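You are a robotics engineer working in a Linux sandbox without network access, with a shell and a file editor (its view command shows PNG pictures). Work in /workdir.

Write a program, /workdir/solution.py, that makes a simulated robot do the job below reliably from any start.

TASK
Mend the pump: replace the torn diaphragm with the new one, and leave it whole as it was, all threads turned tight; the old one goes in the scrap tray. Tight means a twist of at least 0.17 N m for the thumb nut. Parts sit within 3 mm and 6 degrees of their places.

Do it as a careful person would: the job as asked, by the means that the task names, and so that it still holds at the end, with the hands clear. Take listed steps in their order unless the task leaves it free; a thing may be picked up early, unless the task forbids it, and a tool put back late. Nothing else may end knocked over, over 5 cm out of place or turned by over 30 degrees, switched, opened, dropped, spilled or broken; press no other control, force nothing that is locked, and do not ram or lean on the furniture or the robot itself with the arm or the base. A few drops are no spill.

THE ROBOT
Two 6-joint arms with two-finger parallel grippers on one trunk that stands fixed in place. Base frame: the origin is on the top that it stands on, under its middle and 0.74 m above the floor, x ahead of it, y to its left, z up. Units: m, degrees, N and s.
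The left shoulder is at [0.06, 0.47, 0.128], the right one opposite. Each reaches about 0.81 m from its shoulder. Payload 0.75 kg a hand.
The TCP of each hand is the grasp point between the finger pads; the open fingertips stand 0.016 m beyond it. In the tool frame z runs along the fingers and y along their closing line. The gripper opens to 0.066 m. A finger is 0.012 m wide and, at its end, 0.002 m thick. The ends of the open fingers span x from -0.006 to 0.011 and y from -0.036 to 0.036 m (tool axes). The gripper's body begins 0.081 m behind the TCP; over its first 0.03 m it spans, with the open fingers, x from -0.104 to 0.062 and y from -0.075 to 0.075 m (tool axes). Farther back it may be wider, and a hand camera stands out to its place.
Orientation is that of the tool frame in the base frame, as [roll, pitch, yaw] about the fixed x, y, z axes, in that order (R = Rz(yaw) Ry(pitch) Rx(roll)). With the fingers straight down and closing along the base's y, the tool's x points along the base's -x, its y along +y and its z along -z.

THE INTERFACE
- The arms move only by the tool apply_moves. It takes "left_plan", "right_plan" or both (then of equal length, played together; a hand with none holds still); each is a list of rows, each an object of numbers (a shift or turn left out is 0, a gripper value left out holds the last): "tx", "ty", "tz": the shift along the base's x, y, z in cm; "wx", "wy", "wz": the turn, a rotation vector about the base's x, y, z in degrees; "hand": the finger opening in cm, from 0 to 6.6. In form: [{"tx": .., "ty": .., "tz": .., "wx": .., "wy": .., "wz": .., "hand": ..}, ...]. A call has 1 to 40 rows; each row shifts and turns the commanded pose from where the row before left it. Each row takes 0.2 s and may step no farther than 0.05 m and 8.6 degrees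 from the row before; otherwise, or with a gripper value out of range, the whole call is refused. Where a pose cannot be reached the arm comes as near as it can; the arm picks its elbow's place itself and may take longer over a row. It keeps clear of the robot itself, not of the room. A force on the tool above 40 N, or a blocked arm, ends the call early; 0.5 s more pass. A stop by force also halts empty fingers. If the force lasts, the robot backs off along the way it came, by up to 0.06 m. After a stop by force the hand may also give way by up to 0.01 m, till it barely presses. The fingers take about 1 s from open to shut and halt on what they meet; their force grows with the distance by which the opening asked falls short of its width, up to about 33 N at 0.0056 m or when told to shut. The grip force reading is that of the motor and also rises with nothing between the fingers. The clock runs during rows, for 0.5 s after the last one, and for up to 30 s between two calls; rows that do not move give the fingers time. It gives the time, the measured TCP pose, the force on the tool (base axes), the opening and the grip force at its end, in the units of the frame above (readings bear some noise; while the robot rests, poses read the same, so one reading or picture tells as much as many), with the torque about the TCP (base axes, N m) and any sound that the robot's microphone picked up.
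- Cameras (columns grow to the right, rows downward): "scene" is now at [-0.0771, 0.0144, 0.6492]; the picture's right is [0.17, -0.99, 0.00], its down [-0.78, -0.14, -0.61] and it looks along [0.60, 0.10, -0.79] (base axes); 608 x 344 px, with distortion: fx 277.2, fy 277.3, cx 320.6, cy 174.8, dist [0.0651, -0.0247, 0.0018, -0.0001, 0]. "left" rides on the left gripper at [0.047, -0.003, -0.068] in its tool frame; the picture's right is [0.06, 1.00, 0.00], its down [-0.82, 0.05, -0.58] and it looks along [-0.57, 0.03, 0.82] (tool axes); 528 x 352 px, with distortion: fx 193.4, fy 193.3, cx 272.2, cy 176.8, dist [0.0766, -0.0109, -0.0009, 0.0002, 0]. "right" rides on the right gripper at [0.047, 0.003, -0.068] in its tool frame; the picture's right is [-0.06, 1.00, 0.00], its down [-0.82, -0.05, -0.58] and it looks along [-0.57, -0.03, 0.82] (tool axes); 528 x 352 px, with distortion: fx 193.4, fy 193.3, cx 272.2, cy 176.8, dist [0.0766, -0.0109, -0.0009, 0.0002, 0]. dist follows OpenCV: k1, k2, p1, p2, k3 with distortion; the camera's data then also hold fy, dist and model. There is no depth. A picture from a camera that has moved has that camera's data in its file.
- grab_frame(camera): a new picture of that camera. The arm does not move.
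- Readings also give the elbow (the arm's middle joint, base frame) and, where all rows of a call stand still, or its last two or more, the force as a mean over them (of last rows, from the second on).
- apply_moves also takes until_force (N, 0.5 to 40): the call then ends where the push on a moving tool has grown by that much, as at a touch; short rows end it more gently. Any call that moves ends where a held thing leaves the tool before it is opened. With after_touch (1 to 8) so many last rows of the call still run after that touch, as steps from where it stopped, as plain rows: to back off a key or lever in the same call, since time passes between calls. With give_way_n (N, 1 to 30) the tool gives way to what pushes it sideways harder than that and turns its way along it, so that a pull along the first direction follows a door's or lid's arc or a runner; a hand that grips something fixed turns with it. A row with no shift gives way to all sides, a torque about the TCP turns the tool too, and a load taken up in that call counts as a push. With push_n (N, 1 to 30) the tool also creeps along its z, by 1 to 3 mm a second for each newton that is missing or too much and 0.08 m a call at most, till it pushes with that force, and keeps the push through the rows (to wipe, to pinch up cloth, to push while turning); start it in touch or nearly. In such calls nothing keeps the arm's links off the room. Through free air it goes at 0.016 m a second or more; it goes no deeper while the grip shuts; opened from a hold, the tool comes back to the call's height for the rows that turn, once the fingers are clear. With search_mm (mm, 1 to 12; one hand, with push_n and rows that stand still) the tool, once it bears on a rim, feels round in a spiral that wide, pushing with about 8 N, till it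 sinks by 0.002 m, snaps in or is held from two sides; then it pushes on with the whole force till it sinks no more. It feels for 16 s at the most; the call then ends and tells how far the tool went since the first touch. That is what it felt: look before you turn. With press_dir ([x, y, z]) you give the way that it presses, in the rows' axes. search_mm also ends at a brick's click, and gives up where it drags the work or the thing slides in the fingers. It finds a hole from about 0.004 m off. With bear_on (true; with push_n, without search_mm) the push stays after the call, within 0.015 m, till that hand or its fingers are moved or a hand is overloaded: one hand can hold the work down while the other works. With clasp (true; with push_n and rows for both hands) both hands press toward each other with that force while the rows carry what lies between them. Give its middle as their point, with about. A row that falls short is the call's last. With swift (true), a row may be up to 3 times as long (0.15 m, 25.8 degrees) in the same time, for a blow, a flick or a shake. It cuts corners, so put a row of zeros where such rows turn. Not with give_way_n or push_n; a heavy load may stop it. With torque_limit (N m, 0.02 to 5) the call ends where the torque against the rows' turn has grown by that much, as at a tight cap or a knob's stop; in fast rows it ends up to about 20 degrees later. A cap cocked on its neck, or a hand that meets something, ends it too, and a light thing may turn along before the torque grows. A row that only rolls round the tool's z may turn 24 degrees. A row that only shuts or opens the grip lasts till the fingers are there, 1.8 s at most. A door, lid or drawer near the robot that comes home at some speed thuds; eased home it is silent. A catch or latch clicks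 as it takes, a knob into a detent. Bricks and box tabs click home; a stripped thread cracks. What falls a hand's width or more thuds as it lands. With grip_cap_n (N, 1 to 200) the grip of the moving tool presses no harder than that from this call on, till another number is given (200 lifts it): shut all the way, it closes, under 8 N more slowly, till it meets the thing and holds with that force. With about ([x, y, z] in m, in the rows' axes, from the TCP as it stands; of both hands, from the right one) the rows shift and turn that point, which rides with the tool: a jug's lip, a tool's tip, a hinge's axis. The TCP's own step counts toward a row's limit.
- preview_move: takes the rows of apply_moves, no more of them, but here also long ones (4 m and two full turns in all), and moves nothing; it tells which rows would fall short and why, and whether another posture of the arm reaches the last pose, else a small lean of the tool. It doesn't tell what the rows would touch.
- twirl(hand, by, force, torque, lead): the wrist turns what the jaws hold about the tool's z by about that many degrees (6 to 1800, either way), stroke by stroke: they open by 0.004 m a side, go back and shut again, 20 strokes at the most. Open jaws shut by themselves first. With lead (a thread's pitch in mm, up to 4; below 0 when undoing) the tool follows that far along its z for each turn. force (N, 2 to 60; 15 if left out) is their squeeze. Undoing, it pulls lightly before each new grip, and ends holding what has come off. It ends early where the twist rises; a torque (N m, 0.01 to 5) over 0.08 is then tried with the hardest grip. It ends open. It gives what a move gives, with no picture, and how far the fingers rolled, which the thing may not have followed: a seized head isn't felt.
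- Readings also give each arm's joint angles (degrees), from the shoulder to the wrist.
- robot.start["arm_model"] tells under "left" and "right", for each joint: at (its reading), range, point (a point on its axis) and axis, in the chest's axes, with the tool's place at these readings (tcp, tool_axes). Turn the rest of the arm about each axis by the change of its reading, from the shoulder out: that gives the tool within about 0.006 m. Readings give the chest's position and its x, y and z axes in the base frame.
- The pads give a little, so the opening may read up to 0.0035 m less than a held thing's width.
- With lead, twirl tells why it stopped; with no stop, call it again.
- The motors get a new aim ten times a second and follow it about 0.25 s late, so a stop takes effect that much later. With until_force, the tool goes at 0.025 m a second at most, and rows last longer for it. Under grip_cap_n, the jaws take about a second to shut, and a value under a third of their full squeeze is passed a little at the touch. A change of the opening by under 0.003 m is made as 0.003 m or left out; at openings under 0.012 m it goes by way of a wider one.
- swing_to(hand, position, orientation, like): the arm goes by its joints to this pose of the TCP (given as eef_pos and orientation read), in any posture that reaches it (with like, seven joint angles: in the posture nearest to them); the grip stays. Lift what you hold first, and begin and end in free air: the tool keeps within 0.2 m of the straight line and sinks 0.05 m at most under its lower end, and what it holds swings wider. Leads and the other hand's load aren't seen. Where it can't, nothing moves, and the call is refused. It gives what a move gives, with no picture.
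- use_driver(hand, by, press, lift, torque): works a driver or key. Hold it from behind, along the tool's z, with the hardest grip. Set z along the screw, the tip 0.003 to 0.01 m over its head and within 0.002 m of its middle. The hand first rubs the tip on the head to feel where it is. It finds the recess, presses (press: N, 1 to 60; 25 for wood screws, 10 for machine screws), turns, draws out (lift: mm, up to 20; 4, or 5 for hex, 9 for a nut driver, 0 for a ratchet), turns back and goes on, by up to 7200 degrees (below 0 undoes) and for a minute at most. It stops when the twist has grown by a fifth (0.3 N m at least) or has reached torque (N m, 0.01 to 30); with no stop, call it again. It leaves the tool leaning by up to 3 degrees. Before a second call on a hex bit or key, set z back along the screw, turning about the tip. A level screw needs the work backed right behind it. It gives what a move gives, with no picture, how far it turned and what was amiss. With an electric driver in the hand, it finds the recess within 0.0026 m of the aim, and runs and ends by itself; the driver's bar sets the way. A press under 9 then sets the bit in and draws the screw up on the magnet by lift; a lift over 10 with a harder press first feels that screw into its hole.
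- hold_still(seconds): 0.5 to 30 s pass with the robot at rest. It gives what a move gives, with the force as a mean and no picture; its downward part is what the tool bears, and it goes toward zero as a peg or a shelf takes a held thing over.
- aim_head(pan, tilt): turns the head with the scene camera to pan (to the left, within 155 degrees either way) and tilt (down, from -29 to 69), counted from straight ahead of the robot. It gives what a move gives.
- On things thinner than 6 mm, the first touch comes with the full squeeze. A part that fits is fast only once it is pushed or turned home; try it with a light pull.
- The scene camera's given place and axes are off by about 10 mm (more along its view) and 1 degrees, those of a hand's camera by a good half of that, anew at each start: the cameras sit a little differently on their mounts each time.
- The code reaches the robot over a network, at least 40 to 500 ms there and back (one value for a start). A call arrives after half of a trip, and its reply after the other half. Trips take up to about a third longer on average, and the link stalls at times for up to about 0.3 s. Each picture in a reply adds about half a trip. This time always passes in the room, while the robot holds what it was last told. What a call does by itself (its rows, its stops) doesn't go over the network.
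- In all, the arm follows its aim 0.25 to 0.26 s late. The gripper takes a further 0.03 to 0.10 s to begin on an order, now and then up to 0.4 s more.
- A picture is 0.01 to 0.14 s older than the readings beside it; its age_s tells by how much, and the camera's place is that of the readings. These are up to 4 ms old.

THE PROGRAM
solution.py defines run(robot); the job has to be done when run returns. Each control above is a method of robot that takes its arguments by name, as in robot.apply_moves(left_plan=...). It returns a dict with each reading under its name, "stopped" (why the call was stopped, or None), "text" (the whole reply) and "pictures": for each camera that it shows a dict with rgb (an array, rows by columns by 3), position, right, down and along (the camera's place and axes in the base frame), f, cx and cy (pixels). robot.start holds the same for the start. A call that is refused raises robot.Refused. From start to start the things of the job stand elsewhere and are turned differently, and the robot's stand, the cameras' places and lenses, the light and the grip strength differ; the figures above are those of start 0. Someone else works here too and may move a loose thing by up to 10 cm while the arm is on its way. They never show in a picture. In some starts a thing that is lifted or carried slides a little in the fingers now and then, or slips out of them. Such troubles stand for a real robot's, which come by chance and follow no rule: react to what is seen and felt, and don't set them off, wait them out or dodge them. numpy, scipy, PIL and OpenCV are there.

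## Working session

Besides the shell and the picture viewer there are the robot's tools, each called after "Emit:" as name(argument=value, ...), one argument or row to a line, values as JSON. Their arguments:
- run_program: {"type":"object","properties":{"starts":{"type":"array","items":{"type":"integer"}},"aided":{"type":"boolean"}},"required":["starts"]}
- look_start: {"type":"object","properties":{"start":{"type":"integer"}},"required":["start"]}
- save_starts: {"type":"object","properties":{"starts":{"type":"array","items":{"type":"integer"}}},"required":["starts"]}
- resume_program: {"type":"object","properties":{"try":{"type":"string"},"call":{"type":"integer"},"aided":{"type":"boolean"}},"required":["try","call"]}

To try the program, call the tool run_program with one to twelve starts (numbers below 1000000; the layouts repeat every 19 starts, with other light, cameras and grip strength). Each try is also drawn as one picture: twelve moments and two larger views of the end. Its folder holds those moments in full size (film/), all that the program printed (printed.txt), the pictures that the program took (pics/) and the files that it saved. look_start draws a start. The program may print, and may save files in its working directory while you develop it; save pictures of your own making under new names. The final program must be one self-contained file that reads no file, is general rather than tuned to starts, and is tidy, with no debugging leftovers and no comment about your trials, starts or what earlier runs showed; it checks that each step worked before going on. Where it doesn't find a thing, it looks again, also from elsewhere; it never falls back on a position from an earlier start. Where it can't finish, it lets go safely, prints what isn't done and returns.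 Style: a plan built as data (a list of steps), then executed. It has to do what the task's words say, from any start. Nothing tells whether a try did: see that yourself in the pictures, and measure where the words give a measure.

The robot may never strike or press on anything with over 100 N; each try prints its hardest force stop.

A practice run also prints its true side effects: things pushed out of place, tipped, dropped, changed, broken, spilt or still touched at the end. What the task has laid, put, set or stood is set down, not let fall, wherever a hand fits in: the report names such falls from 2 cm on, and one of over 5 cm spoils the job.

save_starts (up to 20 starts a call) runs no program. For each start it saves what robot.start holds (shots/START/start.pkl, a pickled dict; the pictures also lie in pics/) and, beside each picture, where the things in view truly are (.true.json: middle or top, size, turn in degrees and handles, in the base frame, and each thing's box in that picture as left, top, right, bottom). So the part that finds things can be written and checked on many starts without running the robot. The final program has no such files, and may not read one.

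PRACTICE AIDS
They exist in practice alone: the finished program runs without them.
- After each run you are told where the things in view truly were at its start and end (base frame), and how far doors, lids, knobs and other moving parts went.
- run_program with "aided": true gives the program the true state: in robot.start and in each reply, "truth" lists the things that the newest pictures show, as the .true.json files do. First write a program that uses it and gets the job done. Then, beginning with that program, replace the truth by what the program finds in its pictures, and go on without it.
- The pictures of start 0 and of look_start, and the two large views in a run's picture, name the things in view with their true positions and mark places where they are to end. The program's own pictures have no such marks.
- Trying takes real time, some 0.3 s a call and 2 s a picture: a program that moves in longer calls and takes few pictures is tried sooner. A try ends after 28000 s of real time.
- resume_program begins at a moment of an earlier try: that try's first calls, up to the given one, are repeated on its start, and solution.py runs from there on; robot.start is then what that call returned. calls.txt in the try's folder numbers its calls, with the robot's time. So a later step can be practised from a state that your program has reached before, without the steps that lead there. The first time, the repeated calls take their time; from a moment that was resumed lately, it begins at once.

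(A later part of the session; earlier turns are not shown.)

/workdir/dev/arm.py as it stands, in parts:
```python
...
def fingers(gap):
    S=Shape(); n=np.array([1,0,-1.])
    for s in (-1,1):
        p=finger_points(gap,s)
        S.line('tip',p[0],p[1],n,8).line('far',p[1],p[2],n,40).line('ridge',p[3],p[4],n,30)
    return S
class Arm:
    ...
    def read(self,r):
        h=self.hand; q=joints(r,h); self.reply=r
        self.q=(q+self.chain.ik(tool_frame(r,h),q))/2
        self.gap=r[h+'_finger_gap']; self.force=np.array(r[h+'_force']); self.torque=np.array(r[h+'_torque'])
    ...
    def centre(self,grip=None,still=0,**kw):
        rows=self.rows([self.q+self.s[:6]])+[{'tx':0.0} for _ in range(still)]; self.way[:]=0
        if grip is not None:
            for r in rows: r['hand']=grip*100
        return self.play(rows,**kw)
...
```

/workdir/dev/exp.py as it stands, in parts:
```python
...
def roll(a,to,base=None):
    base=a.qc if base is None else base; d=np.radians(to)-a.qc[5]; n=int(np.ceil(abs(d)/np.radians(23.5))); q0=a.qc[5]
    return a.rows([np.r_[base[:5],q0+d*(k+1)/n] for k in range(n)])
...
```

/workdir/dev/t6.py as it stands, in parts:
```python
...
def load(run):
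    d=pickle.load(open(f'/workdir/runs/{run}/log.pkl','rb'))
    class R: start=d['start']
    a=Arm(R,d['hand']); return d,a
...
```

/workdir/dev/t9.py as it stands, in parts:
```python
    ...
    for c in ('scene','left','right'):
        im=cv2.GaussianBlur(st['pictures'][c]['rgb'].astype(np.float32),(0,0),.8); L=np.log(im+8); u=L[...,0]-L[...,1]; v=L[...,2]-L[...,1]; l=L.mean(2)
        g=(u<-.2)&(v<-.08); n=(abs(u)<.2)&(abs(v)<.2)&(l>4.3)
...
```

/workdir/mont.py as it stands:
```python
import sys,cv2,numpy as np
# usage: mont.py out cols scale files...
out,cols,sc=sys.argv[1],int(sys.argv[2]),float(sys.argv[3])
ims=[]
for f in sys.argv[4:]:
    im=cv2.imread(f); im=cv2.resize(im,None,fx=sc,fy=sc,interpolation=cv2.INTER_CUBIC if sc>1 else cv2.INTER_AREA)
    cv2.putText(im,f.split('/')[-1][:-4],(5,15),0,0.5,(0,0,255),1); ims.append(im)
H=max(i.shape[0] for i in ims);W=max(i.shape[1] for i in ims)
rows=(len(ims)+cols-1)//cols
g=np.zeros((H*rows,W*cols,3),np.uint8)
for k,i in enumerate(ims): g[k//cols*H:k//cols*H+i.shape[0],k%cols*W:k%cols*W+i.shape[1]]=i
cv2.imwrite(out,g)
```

Emit:
run_program(
  starts=[0,1,2,3,5,6,7,8,9,10,11,12],
  aided=true,
)

```text
start 0: the program ran to its end; ended at 11 s after 10 calls; force stops 0; side effects: none; picture: runs/025_start0/film.png
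truly, at the start (base frame, m): new diaphragm middle [0.237, -0.078, 0.006], turned 163.0 degrees; valve head middle [0.152, 0.095, 0.124], turned 45.0 degrees; thumb nut middle [0.152, 0.069, 0.146], turned 45.0 degrees; thumb nut middle [0.152, 0.122, 0.146], turned 45.0 degrees; torn diaphragm middle [0.152, 0.095, 0.104], turned 45.0 degrees; mend scrap top [0.401, 0.158, 0.004], turned 76.0 degrees; scrap tray middle [0.401, 0.158, 0.015], turned 76.0 degrees
truly, at the end (base frame, m): new diaphragm middle [0.237, -0.078, 0.006], turned 163.0 degrees; mend scrap top [0.401, 0.158, 0.004], turned 76.0 degrees; scrap tray middle [0.401, 0.158, 0.015], turned 76.0 degrees

start 1: the program ran to its end; ended at 12 s after 10 calls; force stops 0; side effects: none; picture: runs/025_start1/film.png
truly, at the start (base frame, m): new diaphragm middle [0.266, -0.128, 0.006], turned -29.0 degrees; valve head middle [0.152, 0.095, 0.124], turned 45.0 degrees; thumb nut middle [0.152, 0.069, 0.146], turned 45.0 degrees; thumb nut middle [0.152, 0.122, 0.146], turned 45.0 degrees; torn diaphragm middle [0.152, 0.095, 0.104], turned 45.0 degrees; mend scrap top [0.18, 0.277, 0.004], turned 15.0 degrees; scrap tray middle [0.18, 0.277, 0.015], turned 15.0 degrees
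truly, at the end (base frame, m): new diaphragm middle [0.266, -0.128, 0.006], turned -29.0 degrees; scrap tray middle [0.18, 0.277, 0.015], turned 15.0 degrees

start 2: the program ran to its end; ended at 11 s after 10 calls; force stops 0; side effects: none; picture: runs/025_start2/film.png
truly, at the start (base frame, m): new diaphragm middle [0.284, -0.072, 0.006], turned 11.0 degrees; valve head middle [0.152, 0.095, 0.124], turned 45.0 degrees; thumb nut middle [0.152, 0.069, 0.146], turned 45.0 degrees; thumb nut middle [0.152, 0.122, 0.146], turned 45.0 degrees; torn diaphragm middle [0.152, 0.095, 0.104], turned 45.0 degrees; mend scrap top [0.365, 0.251, 0.004], turned 26.0 degrees; scrap tray middle [0.365, 0.251, 0.015], turned 26.0 degrees
truly, at the end (base frame, m): new diaphragm middle [0.284, -0.072, 0.006], turned 11.0 degrees; mend scrap top [0.365, 0.251, 0.004], turned 26.0 degrees; scrap tray middle [0.365, 0.251, 0.015], turned 26.0 degrees

start 3: the program ran to its end; ended at 11 s after 10 calls; force stops 0; side effects: none; picture: runs/025_start3/film.png
truly, at the start (base frame, m): new diaphragm middle [0.104, 0.146, 0.006], turned 156.0 degrees; valve head middle [0.131, 0.046, 0.124], turned -135.0 degrees; thumb nut middle [0.131, 0.072, 0.146], turned -135.0 degrees; thumb nut middle [0.131, 0.02, 0.146], turned -135.0 degrees; torn diaphragm middle [0.131, 0.046, 0.104], turned -135.0 degrees; mend scrap top [0.084, -0.127, 0.004], turned -164.0 degrees; repair leaflet middle [0.441, 0.163, 0.133], turned -149.0 degrees
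truly, at the end (base frame, m): repair leaflet middle [0.441, 0.163, 0.133], turned -149.0 degrees

start 5: the program ran to its end; ended at 11 s after 10 calls; force stops 0; side effects: none; picture: runs/025_start5/film.png
truly, at the start (base frame, m): new diaphragm middle [0.061, 0.242, 0.006], turned -70.0 degrees; valve head middle [0.131, 0.046, 0.124], turned -135.0 degrees; thumb nut middle [0.131, 0.072, 0.146], turned -135.0 degrees; thumb nut middle [0.131, 0.02, 0.146], turned -135.0 degrees; torn diaphragm middle [0.131, 0.046, 0.104], turned -135.0 degrees; mend scrap top [0.06, -0.184, 0.004], turned -103.0 degrees; repair leaflet middle [0.432, 0.177, 0.133], turned -137.0 degrees
truly, at the end (base frame, m): repair leaflet middle [0.432, 0.177, 0.133], turned -137.0 degrees

start 6: the program ran to its end; ended at 13 s after 10 calls; force stops 0; side effects: none; picture: runs/025_start6/film.png
truly, at the start (base frame, m): new diaphragm middle [0.114, -0.035, 0.006], turned 14.0 degrees; valve head middle [0.152, 0.095, 0.124], turned 45.0 degrees; thumb nut middle [0.152, 0.069, 0.146], turned 45.0 degrees; thumb nut middle [0.152, 0.122, 0.146], turned 45.0 degrees; torn diaphragm middle [0.152, 0.095, 0.104], turned 45.0 degrees; mend scrap top [0.263, 0.371, 0.004], turned 71.0 degrees; scrap tray middle [0.263, 0.371, 0.015], turned 71.0 degrees
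truly, at the end (base frame, m): mend scrap top [0.263, 0.371, 0.004], turned 71.0 degrees; scrap tray middle [0.263, 0.371, 0.015], turned 71.0 degrees

start 7: the program ran to its end; ended at 12 s after 10 calls; force stops 0; side effects: none; picture: runs/025_start7/film.png
truly, at the start (base frame, m): new diaphragm middle [0.295, -0.285, 0.006], turned 62.0 degrees; valve head middle [0.09, -0.075, 0.124], turned 90.0 degrees; thumb nut middle [0.109, -0.093, 0.146], turned 90.0 degrees; thumb nut middle [0.072, -0.056, 0.146], turned 90.0 degrees; torn diaphragm middle [0.09, -0.075, 0.104], turned 90.0 degrees; mend scrap top [0.13, 0.137, 0.004], turned 78.0 degrees
truly, at the end (base frame, m): new diaphragm middle [0.295, -0.285, 0.006], turned 62.0 degrees

start 8: the program ran to its end; ended at 14 s after 10 calls; force stops 0; side effects: none; picture: runs/025_start8/film.png
truly, at the start (base frame, m): new diaphragm middle [0.004, 0.13, 0.006], turned -78.0 degrees; valve head middle [0.131, 0.046, 0.124], turned -135.0 degrees; thumb nut middle [0.131, 0.072, 0.146], turned -135.0 degrees; thumb nut middle [0.131, 0.02, 0.146], turned -135.0 degrees; torn diaphragm middle [0.131, 0.046, 0.104], turned -135.0 degrees; mend scrap top [0.051, -0.17, 0.004], turned -160.0 degrees; repair leaflet middle [0.509, 0.125, 0.133], turned -118.0 degrees
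truly, at the end (base frame, m): repair leaflet middle [0.509, 0.125, 0.133], turned -118.0 degrees

start 9: the program ran to its end; ended at 12 s after 10 calls; force stops 0; side effects: none; picture: runs/025_start9/film.png
truly, at the start (base frame, m): new diaphragm middle [0.234, 0.174, 0.006], turned -29.0 degrees; valve head middle [0.152, 0.095, 0.124], turned 45.0 degrees; thumb nut middle [0.152, 0.069, 0.146], turned 45.0 degrees; thumb nut middle [0.152, 0.122, 0.146], turned 45.0 degrees; torn diaphragm middle [0.152, 0.095, 0.104], turned 45.0 degrees; mend scrap top [0.303, 0.307, 0.004], turned 30.0 degrees; scrap tray middle [0.303, 0.307, 0.015], turned 30.0 degrees
truly, at the end (base frame, m): new diaphragm middle [0.234, 0.174, 0.006], turned -29.0 degrees; valve head middle [0.152, 0.095, 0.124], turned 45.0 degrees; thumb nut middle [0.152, 0.122, 0.146], turned 45.0 degrees; torn diaphragm middle [0.152, 0.095, 0.104], turned 45.0 degrees; mend scrap top [0.303, 0.307, 0.004], turned 30.0 degrees; scrap tray middle [0.303, 0.307, 0.015], turned 30.0 degrees

start 10: the program ran to its end; ended at 13 s after 10 calls; force stops 0; side effects: none; picture: runs/025_start10/film.png
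truly, at the start (base frame, m): new diaphragm middle [0.192, -0.14, 0.006], turned -63.0 degrees; valve head middle [0.152, 0.095, 0.124], turned 45.0 degrees; thumb nut middle [0.152, 0.069, 0.146], turned 45.0 degrees; thumb nut middle [0.152, 0.122, 0.146], turned 45.0 degrees; torn diaphragm middle [0.152, 0.095, 0.104], turned 45.0 degrees; mend scrap top [0.351, 0.267, 0.004], turned 18.0 degrees; scrap tray middle [0.351, 0.267, 0.015], turned 18.0 degrees
truly, at the end (base frame, m): mend scrap top [0.351, 0.267, 0.004], turned 18.0 degrees; scrap tray middle [0.351, 0.267, 0.015], turned 18.0 degrees

start 11: the program ran to its end; ended at 12 s after 10 calls; force stops 0; side effects: none; picture: runs/025_start11/film.png
truly, at the start (base frame, m): new diaphragm middle [0.08, -0.207, 0.006], turned -69.0 degrees; valve head middle [0.117, 0.06, 0.124], turned 45.0 degrees; thumb nut middle [0.117, 0.034, 0.146], turned 45.0 degrees; thumb nut middle [0.117, 0.086, 0.146], turned 45.0 degrees; torn diaphragm middle [0.117, 0.06, 0.104], turned 45.0 degrees; mend scrap top [0.322, 0.09, 0.004], turned 35.0 degrees; scrap tray middle [0.322, 0.09, 0.015], turned 35.0 degrees
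truly, at the end (base frame, m): new diaphragm middle [0.08, -0.207, 0.006], turned -69.0 degrees; mend scrap top [0.322, 0.09, 0.004], turned 35.0 degrees; scrap tray middle [0.322, 0.09, 0.015], turned 35.0 degrees

start 12: the program ran to its end; ended at 13 s after 10 calls; force stops 0; side effects: none; picture: runs/025_start12/film.png
truly, at the start (base frame, m): new diaphragm middle [0.1, -0.087, 0.006], turned 55.0 degrees; valve head middle [0.117, 0.06, 0.124], turned 45.0 degrees; thumb nut middle [0.117, 0.034, 0.146], turned 45.0 degrees; thumb nut middle [0.117, 0.086, 0.146], turned 45.0 degrees; torn diaphragm middle [0.117, 0.06, 0.104], turned 45.0 degrees; mend scrap top [0.354, 0.168, 0.004], turned 22.0 degrees; scrap tray middle [0.354, 0.168, 0.015], turned 22.0 degrees
truly, at the end (base frame, m): mend scrap top [0.354, 0.168, 0.004], turned 22.0 degrees; scrap tray middle [0.354, 0.168, 0.015], turned 22.0 degrees
```

Emit:
run_program(
  starts=[13,14,15,16,17,18,23],
  aided=true,
)

```text
start 13: the program ran to its end; ended at 11 s after 10 calls; force stops 0; side effects: none; picture: runs/026_start13/film.png
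truly, at the start (base frame, m): new diaphragm middle [0.121, -0.243, 0.006], turned -147.0 degrees; valve head middle [0.117, 0.06, 0.124], turned 45.0 degrees; thumb nut middle [0.117, 0.034, 0.146], turned 45.0 degrees; thumb nut middle [0.117, 0.086, 0.146], turned 45.0 degrees; torn diaphragm middle [0.117, 0.06, 0.104], turned 45.0 degrees; mend scrap top [0.191, 0.243, 0.004], turned 50.0 degrees; scrap tray middle [0.191, 0.243, 0.015], turned 50.0 degrees
truly, at the end (base frame, m): mend scrap top [0.191, 0.243, 0.004], turned 50.0 degrees; scrap tray middle [0.191, 0.243, 0.015], turned 50.0 degrees

start 14: the program ran to its end; ended at 12 s after 10 calls; force stops 0; side effects: none; picture: runs/026_start14/film.png
truly, at the start (base frame, m): new diaphragm middle [0.194, 0.287, 0.006], turned 51.0 degrees; valve head middle [0.131, 0.046, 0.124], turned -135.0 degrees; thumb nut middle [0.131, 0.072, 0.146], turned -135.0 degrees; thumb nut middle [0.131, 0.02, 0.146], turned -135.0 degrees; torn diaphragm middle [0.131, 0.046, 0.104], turned -135.0 degrees; mend scrap top [0.046, -0.192, 0.004], turned -158.0 degrees; repair leaflet middle [0.435, 0.112, 0.133], turned -139.0 degrees
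truly, at the end (base frame, m): mend scrap top [0.046, -0.192, 0.004], turned -158.0 degrees; repair leaflet middle [0.435, 0.112, 0.133], turned -139.0 degrees

start 15: the program ran to its end; ended at 13 s after 10 calls; force stops 0; side effects: none; picture: runs/026_start15/film.png
truly, at the start (base frame, m): new diaphragm middle [0.112, -0.061, 0.006], turned -49.0 degrees; valve head middle [0.117, 0.06, 0.124], turned 45.0 degrees; thumb nut middle [0.117, 0.034, 0.146], turned 45.0 degrees; thumb nut middle [0.117, 0.086, 0.146], turned 45.0 degrees; torn diaphragm middle [0.117, 0.06, 0.104], turned 45.0 degrees; mend scrap top [0.363, 0.161, 0.004], turned 41.0 degrees; scrap tray middle [0.363, 0.161, 0.015], turned 41.0 degrees
truly, at the end (base frame, m): mend scrap top [0.363, 0.161, 0.004], turned 41.0 degrees; scrap tray middle [0.363, 0.161, 0.015], turned 41.0 degrees

start 16: the program ran to its end; ended at 12 s after 10 calls; force stops 0; side effects: none; picture: runs/026_start16/film.png
truly, at the start (base frame, m): new diaphragm middle [0.276, -0.174, 0.006], turned 122.0 degrees; valve head middle [0.09, -0.075, 0.124], turned 90.0 degrees; thumb nut middle [0.108, -0.094, 0.146], turned 90.0 degrees; thumb nut middle [0.071, -0.057, 0.146], turned 90.0 degrees; torn diaphragm middle [0.09, -0.075, 0.104], turned 90.0 degrees; mend scrap top [0.136, 0.101, 0.004], turned 91.0 degrees
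truly, at the end (base frame, m): new diaphragm middle [0.276, -0.174, 0.006], turned 122.0 degrees

start 17: the program ran to its end; ended at 14 s after 10 calls; force stops 0; side effects: none; picture: runs/026_start17/film.png
truly, at the start (base frame, m): new diaphragm middle [0.159, -0.031, 0.006], turned -47.0 degrees; valve head middle [0.36, -0.075, 0.124], turned -90.0 degrees; thumb nut middle [0.341, -0.057, 0.146], turned -90.0 degrees; thumb nut middle [0.378, -0.094, 0.146], turned -90.0 degrees; torn diaphragm middle [0.36, -0.075, 0.104], turned -90.0 degrees; mend scrap top [0.254, -0.308, 0.004], turned -110.0 degrees; scrap tray middle [0.254, -0.308, 0.015], turned -110.0 degrees; spare switch box middle [0.51, 0.693, 0.016], turned -92.0 degrees; spare switch box middle [0.51, 0.759, 0.016], turned -86.0 degrees; spare switch box middle [0.598, 0.759, 0.016], turned -94.0 degrees
truly, at the end (base frame, m): valve head middle [0.36, -0.075, 0.124], turned -90.0 degrees; thumb nut middle [0.341, -0.057, 0.146], turned -90.0 degrees; torn diaphragm middle [0.36, -0.075, 0.104], turned -90.0 degrees; mend scrap top [0.254, -0.308, 0.004], turned -110.0 degrees; scrap tray middle [0.254, -0.308, 0.015], turned -110.0 degrees; spare switch box middle [0.51, 0.693, 0.016], turned -92.0 degrees; spare switch box middle [0.51, 0.759, 0.016], turned -86.0 degrees; spare switch box middle [0.598, 0.759, 0.016], turned -94.0 degrees

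start 18: the program ran to its end; ended at 12 s after 10 calls; force stops 0; side effects: none; picture: runs/026_start18/film.png
truly, at the start (base frame, m): new diaphragm middle [0.233, -0.119, 0.006], turned -122.0 degrees; valve head middle [0.117, 0.06, 0.124], turned 45.0 degrees; thumb nut middle [0.117, 0.034, 0.146], turned 45.0 degrees; thumb nut middle [0.117, 0.086, 0.146], turned 45.0 degrees; torn diaphragm middle [0.117, 0.06, 0.104], turned 45.0 degrees; mend scrap top [0.383, 0.136, 0.004], turned 68.0 degrees; scrap tray middle [0.383, 0.136, 0.015], turned 68.0 degrees
truly, at the end (base frame, m): new diaphragm middle [0.233, -0.119, 0.006], turned -122.0 degrees; mend scrap top [0.383, 0.136, 0.004], turned 68.0 degrees; scrap tray middle [0.383, 0.136, 0.015], turned 68.0 degrees

start 23: the program ran to its end; ended at 12 s after 10 calls; force stops 0; side effects: none; picture: runs/026_start23/film.png
truly, at the start (base frame, m): new diaphragm middle [0.432, -0.063, 0.006], turned 51.0 degrees; valve head middle [0.187, -0.131, 0.124], turned 135.0 degrees; thumb nut middle [0.214, -0.131, 0.146], turned 135.0 degrees; thumb nut middle [0.161, -0.131, 0.146], turned 135.0 degrees; torn diaphragm middle [0.187, -0.131, 0.104], turned 135.0 degrees; mend scrap top [0.138, 0.117, 0.004], turned 171.0 degrees; repair leaflet middle [0.373, -0.473, 0.133], turned 134.0 degrees
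truly, at the end (base frame, m): new diaphragm middle [0.432, -0.063, 0.006], turned 51.0 degrees; valve head middle [0.187, -0.131, 0.124], turned 135.0 degrees; thumb nut middle [0.214, -0.131, 0.146], turned 135.0 degrees; torn diaphragm middle [0.187, -0.131, 0.104], turned 135.0 degrees; repair leaflet middle [0.373, -0.473, 0.133], turned 134.0 degrees
```

```bash
cd /workdir; python mont.py /tmp/m.png 5 0.62 $(for s in 026_start23 025_start0 025_start7 025_start3 025_start11 026_start17 025_start9; do ls runs/$s/pics/*scene.png | tail -5; done)
```

```text
(no output)
```

View /tmp/m.png

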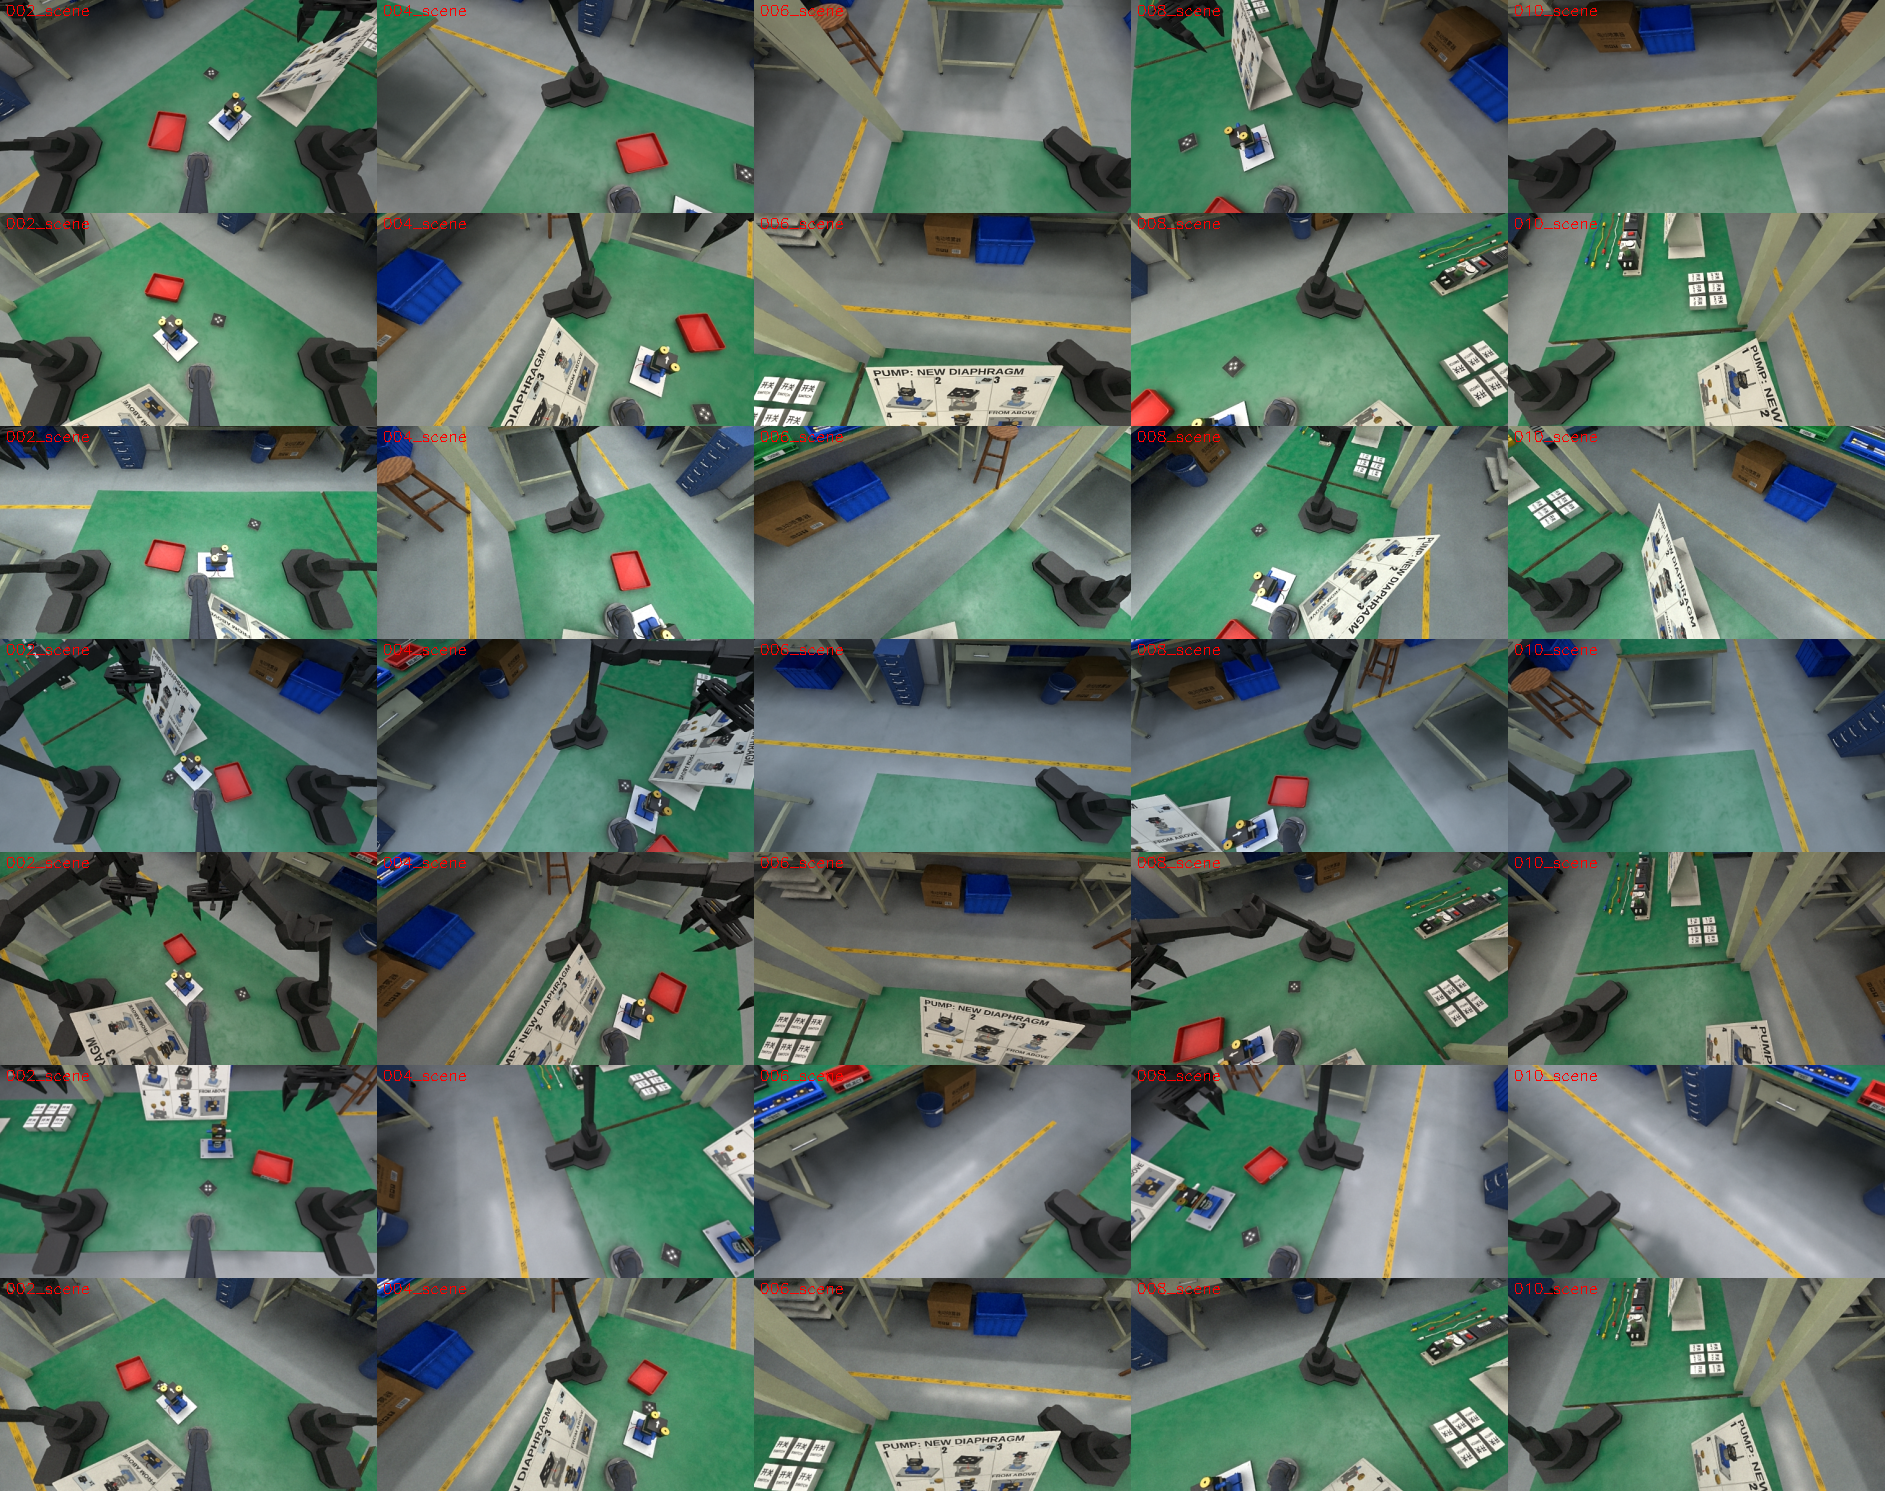

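```bash
mkdir -p /workdir/src; cd /workdir/src; cat > a_geometry.py <<'E'
"""Mend the pump: nuts off, head off, torn diaphragm to the tray, new one on, head on, nuts tight.

Things are found by colour patterns and measured by fitting edge models to the hand's pictures.
The same pictures calibrate each arm, so that a part can be put over the studs within a millimetre.
"""
from collections import namedtuple
from functools import cached_property
from itertools import product

import cv2
import numpy as np
from scipy.spatial.transform import Rotation

AXES = np.eye(3)
UP = AXES[2]


class Failed(Exception):
    """A step did not work, and trying again would not help."""


class Lost(Exception):
    """The thing that a hand carried has left the fingers."""


# ---------------------------------------------------------------- geometry

def frame(place=(0, 0, 0), axes=AXES):
    pose = np.eye(4)
    pose[:3, 3], pose[:3, :3] = place, axes
    return pose


def turn(vector):
    return cv2.Rodrigues(np.asarray(vector, float))[0]


def upright(place, yaw=0.0):
    return frame(place, turn(UP * np.radians(yaw)))


def rotvec(axes):
    return Rotation.from_matrix(axes).as_rotvec()


def inv(pose):
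    return frame(-pose[:3, :3].T @ pose[:3, 3], pose[:3, :3].T)


def twist(step):
    return frame(step[:3], turn(step[3:6]))


def untwist(pose):
    return np.r_[pose[:3, 3], rotvec(pose[:3, :3])]


def carry(pose, points):
    return points @ pose[:3, :3].T + pose[:3, 3]


def shifted(pose, by):
    return frame(pose[:3, 3] + by, pose[:3, :3])


def apart(a, b):
    """Shift and turn from pose b to pose a, in the base's axes."""
    return np.r_[a[:3, 3] - b[:3, 3], rotvec(a[:3, :3] @ b[:3, :3].T)]


def between(a, b, share):
    step = apart(b, a) * share
    return frame(a[:3, 3] + step[:3], turn(step[3:]) @ a[:3, :3])


def yaw_of(pose):
    return np.degrees(np.arctan2(pose[1, 0], pose[0, 0]))


def lean_of(pose):
    return np.degrees(np.arccos(np.clip(pose[2, 2], -1, 1)))


def wrap(angle, period=360):
    return (angle + period / 2) % period - period / 2


def span(a, b):
    """Level distance between two poses."""
    return np.linalg.norm(a[:2, 3] - b[:2, 3])


def fingers_down(place, yaw):
    """Tool pose with the fingers straight down and the camera looking along yaw."""
    return upright(place, yaw) @ frame(axes=np.diag([-1.0, 1, -1]))


def ramp(value, low, high):
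    return np.clip((value - low) / (high - low), 0, 1)


def circle(radius, count, at=(0, 0)):
    angles = np.arange(count) * 2 * np.pi / count
    return np.c_[np.cos(angles), np.sin(angles)] * radius + at


def border(half_x, half_y, count):
    shares = (np.arange(count) + 0.5) / count * 2 - 1
    return np.array([point for u in shares for s in (-1, 1)
                     for point in ((u * half_x, s * half_y), (s * half_x, u * half_y))])


E
cat > b_search.py <<'E'
# ---------------------------------------------------------------- pictures and colour search

class View:
    """A picture with its lens, its camera's place and a mask of what hides the scene."""

    def __init__(self, picture, place=None):
        self.picture = picture
        self.height, self.width = picture["rgb"].shape[:2]
        self.image = cv2.GaussianBlur(picture["rgb"].astype(np.float32), (0, 0), 0.6)
        self.mask = np.zeros((self.height, self.width), np.uint8)
        if place is None:
            axes = np.array([picture[k] for k in ("right", "down", "along")], float).T
            place = frame(picture["position"], Rotation.from_matrix(axes).as_matrix())
        self.place = place

    def project(self, points):
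        """Pixels of points given in the camera's frame."""
        lens = self.picture
        depth = np.maximum(points[..., 2], 1e-3)
        x, y = np.clip(points[..., 0] / depth, -1.9, 1.9), np.clip(points[..., 1] / depth, -1.5, 1.5)
        k1, k2, p1, p2, k3 = map(float, lens["dist"])
        r2 = x * x + y * y
        gain = 1 + r2 * (k1 + r2 * (k2 + r2 * k3))
        return np.stack([lens["f"] * (x * gain + 2 * p1 * x * y + p2 * (r2 + 2 * x * x)) + lens["cx"],
                         lens["fy"] * (y * gain + p1 * (r2 + 2 * y * y) + 2 * p2 * x * y) + lens["cy"]], -1)

    def pixels(self, points):
        return self.project(carry(inv(self.place), points)).astype(np.float32)

    @cached_property
    def colours(self):
        """How much each pixel looks like each colour; 'shade' is log brightness against the bench."""
        logs = np.log(self.image + 8)
        red, blue, shade = logs[..., 0] - logs[..., 1], logs[..., 2] - logs[..., 1], logs.mean(2)
        green = ramp(-red, 0.1, 0.24) * ramp(-blue, -0.02, 0.08) * ramp(shade, 3.5, 3.9)
        shade = shade - (np.median(shade[green > 0.9]) if np.mean(green > 0.9) > 0.02 else 4.7)
        grey = ramp(np.abs(red + 0.03), 0.24, 0.14) * ramp(np.abs(blue), 0.24, 0.14)
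        maps = dict(green=green, shade=shade, warmth=red - blue,
                    white=grey * ramp(shade, 0.1, 0.6),
                    dark=(1 - green) * ramp(shade, 0.15, -0.25),
                    brass=ramp(red - blue, 0.1, 0.4) * ramp(-blue, 0.08, 0.3) * ramp(red, -0.15, -0.03)
                    * ramp(red, 0.8, 0.55) * ramp(shade, -1.0, -0.5),
                    red=ramp(red, 0.25, 0.5) * ramp(blue, -0.45, -0.25),
                    blue=ramp(blue, 0.15, 0.4))
        return {name: layer.astype(np.float32) for name, layer in maps.items()}


def top_view(views, colour, points):
    """The mean of a colour at a grid of points over the views that show them, and how many do."""
    total, count = 0, 0
    for view in views:
        pixels = view.pixels(points)
        shown = cv2.remap((view.mask == 0).astype(np.float32), pixels, None, cv2.INTER_NEAREST)
        total = total + shown * cv2.remap(view.colours[colour], pixels, None, cv2.INTER_LINEAR,
                                          borderMode=cv2.BORDER_REPLICATE)
        count = count + shown
    return total / np.maximum(count, 1), count


def level_grid(centre, cells, step, height):
    axis = np.arange(-cells, cells + 1) * step
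    x, y = np.meshgrid(axis + centre[0], axis + centre[1])
    return np.stack([x, y, np.full_like(x, height)], -1).astype(np.float32)


# A cue holds where a colour's mean at some points, less its mean at others, rises from low to high.
Cue = namedtuple("Cue", "colour more less low high")


def at(height, *groups):
    points = np.vstack(groups)
    return np.c_[points, np.full(len(points), height)]


def search(views, cues, centre, radius, step, yaws, base=0.0, count=3):
    """The best (score, pose) pairs of an upright thing whose foot is at the height base."""
    inner = int(radius / step)
    margin = 1 + int(max(np.hypot(*points[:, :2].T).max() for cue in cues
                         for points in (cue.more, cue.less) if points is not None) / step + 0.5)
    size, layers = 2 * inner + 1, {}

    def mean(colour, points, yaw):
        if points is None:
            return 0
        total = np.zeros((size, size), np.float32)
        offsets = np.rint(carry(upright((0, 0, 0), yaw), points)[:, :2] / step).astype(int) + margin
        for (i, j), height in zip(offsets, points[:, 2]):
            if (colour, height) not in layers:
                layer, shown = top_view(views, colour, level_grid(centre, inner + margin, step, base + height))
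                layers[colour, height] = np.where(shown > 0, layer, np.float32(0.3 * (colour == "green")))
            total += layers[colour, height][j:j + size, i:i + size]
        return total / len(points)

    best, best_yaw = np.zeros((size, size), np.float32), np.zeros((size, size))
    for yaw in yaws:
        score = 1
        for cue in cues:
            value = mean(cue.colour, cue.more, yaw) - mean(cue.colour, cue.less, yaw)
            score = score * (0.01 + ramp(value, cue.low, cue.high))
        score = cv2.GaussianBlur(score, (0, 0), 0.6)
        best_yaw[score > best] = yaw
        best = np.maximum(best, score)
    found = []
    for _ in range(count):
        j, i = np.unravel_index(best.argmax(), best.shape)
        place = (centre[0] + (i - inner) * step, centre[1] + (j - inner) * step, base)
        found.append((float(best[j, i]) ** (1 / len(cues)), upright(place, best_yaw[j, i])))
        cv2.circle(best, (int(i), int(j)), margin, 0, -1)
    return found


E
cat > d_parts_cues.py <<'E'
STUD = 0.0185
DISCS = circle(0.0107, 4)
NUT_CUES = [Cue("brass", at(0.0165, circle(0.008, 8)), None, 0.1, 1),
            Cue("brass", at(0.0165, circle(0.009, 8)), at(0.0165, circle(0.016, 12)), 0.1, 0.9),
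            Cue("green", at(0.01, circle(0.024, 12)), None, 0.05, 0.6)]
PLAIN = at(0.012, border(0.02, 0.02, 2))
DIAPHRAGM_CUES = [Cue("shade", at(0.012, DISCS[k:k + 1]), PLAIN, 0.05, 0.7) for k in range(4)] + [
    Cue("shade", at(0.012, DISCS), at(0.012, circle(0.015, 8)[1::2]), 0.05, 0.6),
    Cue("green", at(0.012, border(0.033, 0.033, 4)), at(0.012, border(0.023, 0.023, 4)), 0.1, 1)]


def head_cues(top):
    shaft = at(top, [(-0.009, 0), (-0.004, 0), (0.001, 0), (0.005, 0), (0.008, 0)])
    return [Cue("shade", shaft, at(top, border(0.012, 0.011, 3)[::2]), 0.1, 0.9),
            Cue("shade", at(top, [(0.004, 0.003), (0.004, -0.003)]),
                at(top, [(-0.007, 0.004), (-0.007, -0.004)]), -0.5, 0.6)]


HEAD_CUES = head_cues(0.028) + [
    Cue("dark", at(0.028, border(0.022, 0.022, 4)), None, 0.1, 1),
    Cue("green", at(0.028, border(0.034, 0.034, 4)), at(0.028, border(0.023, 0.023, 4)), 0.1, 0.9)]
PUMP_CUES = head_cues(0.138) + [
    Cue("brass", at(0.1545, circle(0.008, 8, (s * STUD, s * STUD))),
        at(0.1545, circle(0.017, 8, (s * STUD, s * STUD))), 0, 0.8) for s in (-1, 1)] + [
    Cue("white", at(0.012, border(0.066, 0.046, 4)), None, 0, 0.8),
    Cue("green", at(0.012, border(0.088, 0.068, 4)), None, 0.1, 0.9),
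    Cue("blue", at(0.036, border(0.033, 0.023, 4)), None, 0, 0.5)]
TRAY_CUES = [Cue("red", at(0.03, border(0.07, 0.055, 5)), None, 0.2, 1),
             Cue("red", at(0.03, border(0.072, 0.057, 8)), at(0.03, border(0.079, 0.064, 8)), 0, 1)]


def on_leaflet(across, heights):
    return np.array([(x, -0.0965 + 0.137 * z / 0.265, z) for x in across for z in heights])


ACROSS, UPWARD = np.linspace(-0.19, 0.19, 9), (0.04, 0.09, 0.14, 0.19, 0.24)
LEAFLET_CUES = [Cue("white", on_leaflet(ACROSS, UPWARD), None, 0.05, 0.7),
                Cue("green", at(0, np.c_[ACROSS, np.full(9, -0.112)]), on_leaflet(ACROSS, [0.012]), -0.2, 1),
                Cue("white", on_leaflet(ACROSS, [0.252]), on_leaflet(ACROSS, [0.285]), -0.3, 0.8)] + [
    Cue("white", on_leaflet([s * 0.198], UPWARD), on_leaflet([s * 0.225], UPWARD), -0.4, 0.9) for s in (-1, 1)]
E
cat > /workdir/dev/s1.py <<'E'
import pickle,glob,time,sys,numpy as np
np.set_printoptions(precision=3,suppress=True,linewidth=200)
for f in ('a_geometry','b_search','d_parts_cues'): exec(open(f'/workdir/src/{f}.py').read())
for d in sorted(glob.glob('/workdir/runs/02[56]_*/scan.pkl'),key=lambda s:int(s.split('start')[1].split('/')[0])):
    st,L=pickle.load(open(d,'rb')); tr={t['name']:t for T in [st['truth']]+[l[1] for l in L] for t in T}
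    V=[View(p) for p,_ in L]; V0=View(st['pictures']['scene']); o=[d.split('/')[3][4:]]
    def rep(name,res,per,t0):
        t=tr.get(name); s,P=res[0]
        if t is None: o.append('%s ?? %.2f %s %.0f'%(name[:5],s,P[:2,3],yaw_of(P))); return
        c=t.get('centre') or t['top']
        o.append('%s %.2f/%.2f d%3.0f y%4.0f %.1fs'%(name[:5],s,res[1][0],1e3*np.linalg.norm(P[:2,3]-c[:2]),wrap(yaw_of(P)-t['yaw'],per),time.time()-t0))
    t0=time.time(); rep('valve head',search([V[0]],PUMP_CUES,(.25,0),.45,.003,range(0,360,10)),360,t0)
    t0=time.time(); rep('new diaphragm',search([V[0]],DIAPHRAGM_CUES,(.25,0),.55,.0025,range(0,90,10)),90,t0)
    t0=time.time(); rep('mend scrap',search([V[0]],TRAY_CUES,(.25,0),.55,.005,range(0,180,6)),180,t0)
    t0=time.time(); rep('repair leaflet',search(V+[V0],LEAFLET_CUES,(.1,0),.75,.01,range(0,360,4)),360,t0)
    print(' | '.join(o))
E
cd /workdir/dev; python s1.py
```

```text
start0 | valve 0.89/0.29 d 15 y  -5 0.2s | new d 0.98/0.62 d 16 y  -3 0.1s | mend  0.60/0.15 d 14 y  -4 0.0s | repai ?? 0.67 [-0.21  0.09] 48
start1 | valve 0.94/0.27 d  7 y   5 0.2s | new d 0.93/0.65 d  8 y  -1 0.1s | mend  0.68/0.16 d  6 y  -3 0.0s | repai ?? 0.84 [-0.19  0.08] 44
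start2 | valve 0.96/0.26 d  6 y   5 0.2s | new d 0.97/0.65 d  9 y  -1 0.1s | mend  0.56/0.17 d 19 y  -2 0.0s | repai ?? 0.81 [-0.13  0.16] 48
start3 | valve 0.90/0.26 d 19 y  -5 0.2s | new d 0.92/0.62 d 21 y   4 0.1s | mend  0.72/0.17 d 16 y   2 0.0s | repai 0.72/0.50 d 25 y   1 0.2s
start5 | valve 0.93/0.34 d  3 y  -5 0.2s | new d 0.97/0.61 d  4 y   0 0.1s | mend  0.74/0.18 d  9 y   1 0.0s | repai 0.80/0.50 d  7 y   1 0.2s
start6 | valve 0.92/0.24 d 10 y   5 0.2s | new d 0.98/0.61 d  9 y   6 0.1s | mend  0.72/0.18 d 18 y   1 0.0s | repai ?? 0.84 [-0.13  0.17] 56
start7 | valve 0.53/0.24 d  4 y  10 0.2s | new d 0.92/0.57 d 10 y  -2 0.1s | mend  0.67/0.16 d  8 y   6 0.0s | repai ?? 0.64 [-0.2  -0.18] 68
start8 | valve 0.94/0.36 d 18 y  -5 0.2s | new d 0.99/0.62 d 19 y  -2 0.1s | mend  0.80/0.18 d 16 y  -2 0.0s | repai 0.74/0.51 d 25 y   2 0.2s
start9 | valve 0.94/0.28 d  9 y   5 0.2s | new d 0.81/0.65 d 12 y  -1 0.1s | mend  0.73/0.21 d 12 y   0 0.0s | repai ?? 0.81 [-0.19  0.09] 56
start10 | valve 0.91/0.24 d 13 y   5 0.2s | new d 0.96/0.62 d 11 y   3 0.1s | mend  0.74/0.18 d 12 y   0 0.0s | repai ?? 0.78 [-0.13  0.16] 56
start11 | valve 0.88/0.27 d 13 y   5 0.2s | new d 0.96/0.63 d 15 y  -1 0.1s | mend  0.65/0.15 d 16 y   1 0.0s | repai ?? 0.85 [-0.16  0.14] 44
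start12 | valve 0.75/0.28 d 19 y  -5 0.2s | new d 0.98/0.61 d 20 y  -5 0.1s | mend  0.70/0.16 d 30 y   2 0.0s | repai ?? 0.79 [-0.19  0.1 ] 56
start13 | valve 0.89/0.27 d  5 y   5 0.2s | new d 0.96/0.67 d 10 y  -3 0.1s | mend  0.75/0.18 d  6 y  -2 0.0s | repai ?? 0.82 [-0.24  0.09] 48
start14 | valve 0.85/0.33 d 16 y   5 0.2s | new d 0.87/0.55 d 23 y -11 0.1s | mend  0.73/0.16 d 13 y   2 0.0s | repai 0.78/0.55 d 27 y  -1 0.2s
start15 | valve 0.53/0.29 d  8 y   5 0.2s | new d 0.94/0.56 d  1 y  -1 0.1s | mend  0.61/0.13 d 14 y   1 0.0s | repai ?? 0.81 [-0.19  0.12] 44
start16 | valve 0.79/0.26 d  6 y   0 0.2s | new d 0.94/0.58 d  7 y  -2 0.1s | mend  0.79/0.18 d  9 y  -1 0.0s | repai ?? 0.78 [-0.2  -0.23] 68
start17 | valve 0.96/0.25 d 22 y   0 0.2s | new d 0.96/0.52 d 17 y  -3 0.1s | mend  0.71/0.15 d 22 y   2 0.0s | repai ?? 0.88 [0.67 0.07] -88
start18 | valve 0.44/0.26 d 14 y   5 0.2s | new d 0.90/0.61 d  5 y   2 0.1s | mend  0.72/0.16 d 13 y   4 0.0s | repai ?? 0.76 [-0.15  0.14] 44
start23 | valve 0.94/0.30 d 10 y  -5 0.2s | new d 0.92/0.66 d  6 y  -1 0.1s | mend  0.72/0.18 d  4 y   3 0.0s | repai 0.61/0.47 d 10 y   2 0.2s
```

```bash
cd /workdir/dev; cat > s2.py <<'E'
import pickle,glob,time,sys,numpy as np
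np.set_printoptions(precision=2,suppress=True,linewidth=200)
for f in ('a_geometry','b_search','d_parts_cues'): exec(open(f'/workdir/src/{f}.py').read())
def cuevals(V,cues,P):
    o=[]
    for c in cues:
        v=[0 if p is None else top_view(V,c.colour,carry(P,p)[None].astype(np.float32))[0].mean() for p in (c.more,c.less)]; o.append(v[0]-v[1])
    return np.array(o)
ims=[];im2=[]
for d in sorted(glob.glob('/workdir/runs/02[56]_*/scan.pkl'),key=lambda s:int(s.split('start')[1].split('/')[0])):
    st,L=pickle.load(open(d,'rb')); n=int(d.split('start')[1].split('/')[0])
    V=[View(p) for p,_ in L]; V0=View(st['pictures']['scene'])
    s,P=search([V0],PUMP_CUES,(.25,0),.45,.003,range(0,360,10))[0]
    r=search([V0],DIAPHRAGM_CUES,(.25,0),.55,.0025,range(0,90,10))
    print(n,'%.2f'%s,cuevals([V0],PUMP_CUES,P),cuevals([V0],DIAPHRAGM_CUES,r[0][1]),cuevals([V0],DIAPHRAGM_CUES,r[1][1]))
    u=V0.pixels(carry(P,np.array([[0,0,.1]])))[0].astype(int); 
    if n in (7,15,18,12,17,0): im2.append(cv2.resize(V0.picture['rgb'][u[1]-40:u[1]+40,u[0]-50:u[0]+50,::-1],None,fx=3,fy=3,interpolation=cv2.INTER_CUBIC))
    s,P=search(V+[V0],LEAFLET_CUES,(.1,0),.75,.01,range(0,360,4))[0]
    if n in (0,7,11,13,16,17,23,3,18):
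        C=carry(P,on_leaflet([-.21,.21],[0,.265]))[[0,1,3,2]]; v=min(V,key=lambda v:np.abs(v.pixels(C)-[304,172]).sum())
        im=v.picture['rgb'][:,:,::-1].copy(); cv2.polylines(im,[v.pixels(np.vstack([np.linspace(a,b,10) for a,b in zip(C,np.roll(C,-1,0))])).astype(np.int32)],True,(0,0,255)); ims.append(im)
M=np.vstack([np.hstack(ims[k:k+3]) for k in (0,3,6)]); B=np.hstack(im2); B=np.pad(B,((0,0),(0,M.shape[1]-B.shape[1]),(0,0)))
cv2.imwrite('/tmp/m.png',np.vstack([M,B]))
E
python s2.py
```

```text
0 0.88 [0.76 0.47 0.75 0.75 0.66 0.87 0.66] [1.11 1.13 1.13 1.08 1.05 0.89] [0.72 0.71 0.71 0.67 0.32 0.23]
1 0.92 [0.83 0.47 0.67 0.96 0.79 0.87 0.71] [1.04 1.08 1.12 1.08 0.97 0.76] [0.75 0.75 0.71 0.62 0.35 0.21]
2 0.95 [0.83 0.53 0.75 0.97 0.8  0.93 0.72] [1.01 0.97 0.95 1.   0.79 0.93] [0.75 0.73 0.73 0.64 0.37 0.21]
3 0.90 [0.95 0.7  0.8  0.99 0.69 0.69 0.56] [1.11 1.11 1.13 1.18 1.08 0.75] [0.75 0.83 0.88 0.48 0.49 0.29]
5 0.94 [1.04 0.58 0.86 0.96 0.76 0.79 0.56] [1.11 1.08 1.08 1.11 1.   0.89] [0.75 0.75 0.77 0.65 0.56 0.16]
6 0.93 [0.89 0.45 0.91 0.97 0.77 0.8  0.75] [1.02 1.1  1.1  1.08 0.97 0.9 ] [0.74 0.74 0.75 0.62 0.46 0.13]
7 0.64 [0.6  0.57 0.29 0.16 0.75 0.66 0.6 ] [0.92 0.95 0.97 0.93 0.78 0.88] [0.55 0.61 0.71 0.66 0.31 0.25]
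8 0.93 [1.12 0.76 0.98 0.98 0.69 0.75 0.57] [1.15 1.17 1.14 1.13 1.08 0.99] [0.72 0.71 0.65 0.71 0.53 0.17]
9 0.91 [0.84 0.47 0.84 0.93 0.74 0.81 0.69] [0.89 0.89 0.92 0.93 0.98 0.63] [0.7  0.71 0.71 0.71 0.32 0.22]
10 0.91 [0.83 0.5  0.75 0.92 0.74 0.83 0.68] [0.98 0.98 1.13 1.1  0.95 0.97] [0.7  0.67 0.69 0.74 0.33 0.23]
11 0.89 [0.81 0.55 0.87 0.9  0.68 0.72 0.71] [1.16 1.17 1.12 1.11 1.06 0.87] [0.84 0.84 0.84 0.34 0.54 0.21]
12 0.75 [0.74 0.42 0.53 0.57 0.69 0.69 0.55] [1.02 1.04 1.03 1.01 0.9  0.97] [0.67 0.67 0.65 0.44 0.38 0.24]
13 0.91 [0.83 0.54 0.84 1.   0.73 0.7  0.65] [1.19 1.14 1.21 1.24 1.06 0.92] [0.85 0.85 0.82 0.72 0.46 0.19]
14 0.89 [0.86 0.51 0.85 0.76 0.75 0.66 0.56] [0.91 1.   0.98 0.89 0.82 0.63] [0.64 0.65 0.66 0.57 0.42 0.19]
15 0.51 [0.43 0.25 0.18 0.34 0.55 0.6  0.54] [0.91 0.93 0.86 0.88 0.85 0.84] [0.57 0.57 0.57 0.34 0.36 0.19]
16 0.85 [0.73 0.69 0.9  0.66 0.79 0.78 0.57] [1.   1.05 1.02 1.03 0.91 0.88] [0.69 0.7  0.55 0.64 0.47 0.19]
17 0.96 [1.08 0.73 0.76 0.83 0.88 0.93 0.8 ] [1.1  1.11 1.03 1.   0.93 0.96] [0.24 1.02 0.34 0.81 0.53 0.44]
18 0.37 [0.48 0.32 0.01 0.07 0.78 0.73 0.68] [1.   1.02 1.04 1.03 0.9  0.85] [0.57 0.6  0.6  0.53 0.32 0.17]
23 0.94 [0.74 0.82 0.94 0.86 0.83 0.87 0.67] [1.04 1.09 1.01 0.95 0.9  0.79] [0.42 0.69 0.64 0.69 0.78 0.27]
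```

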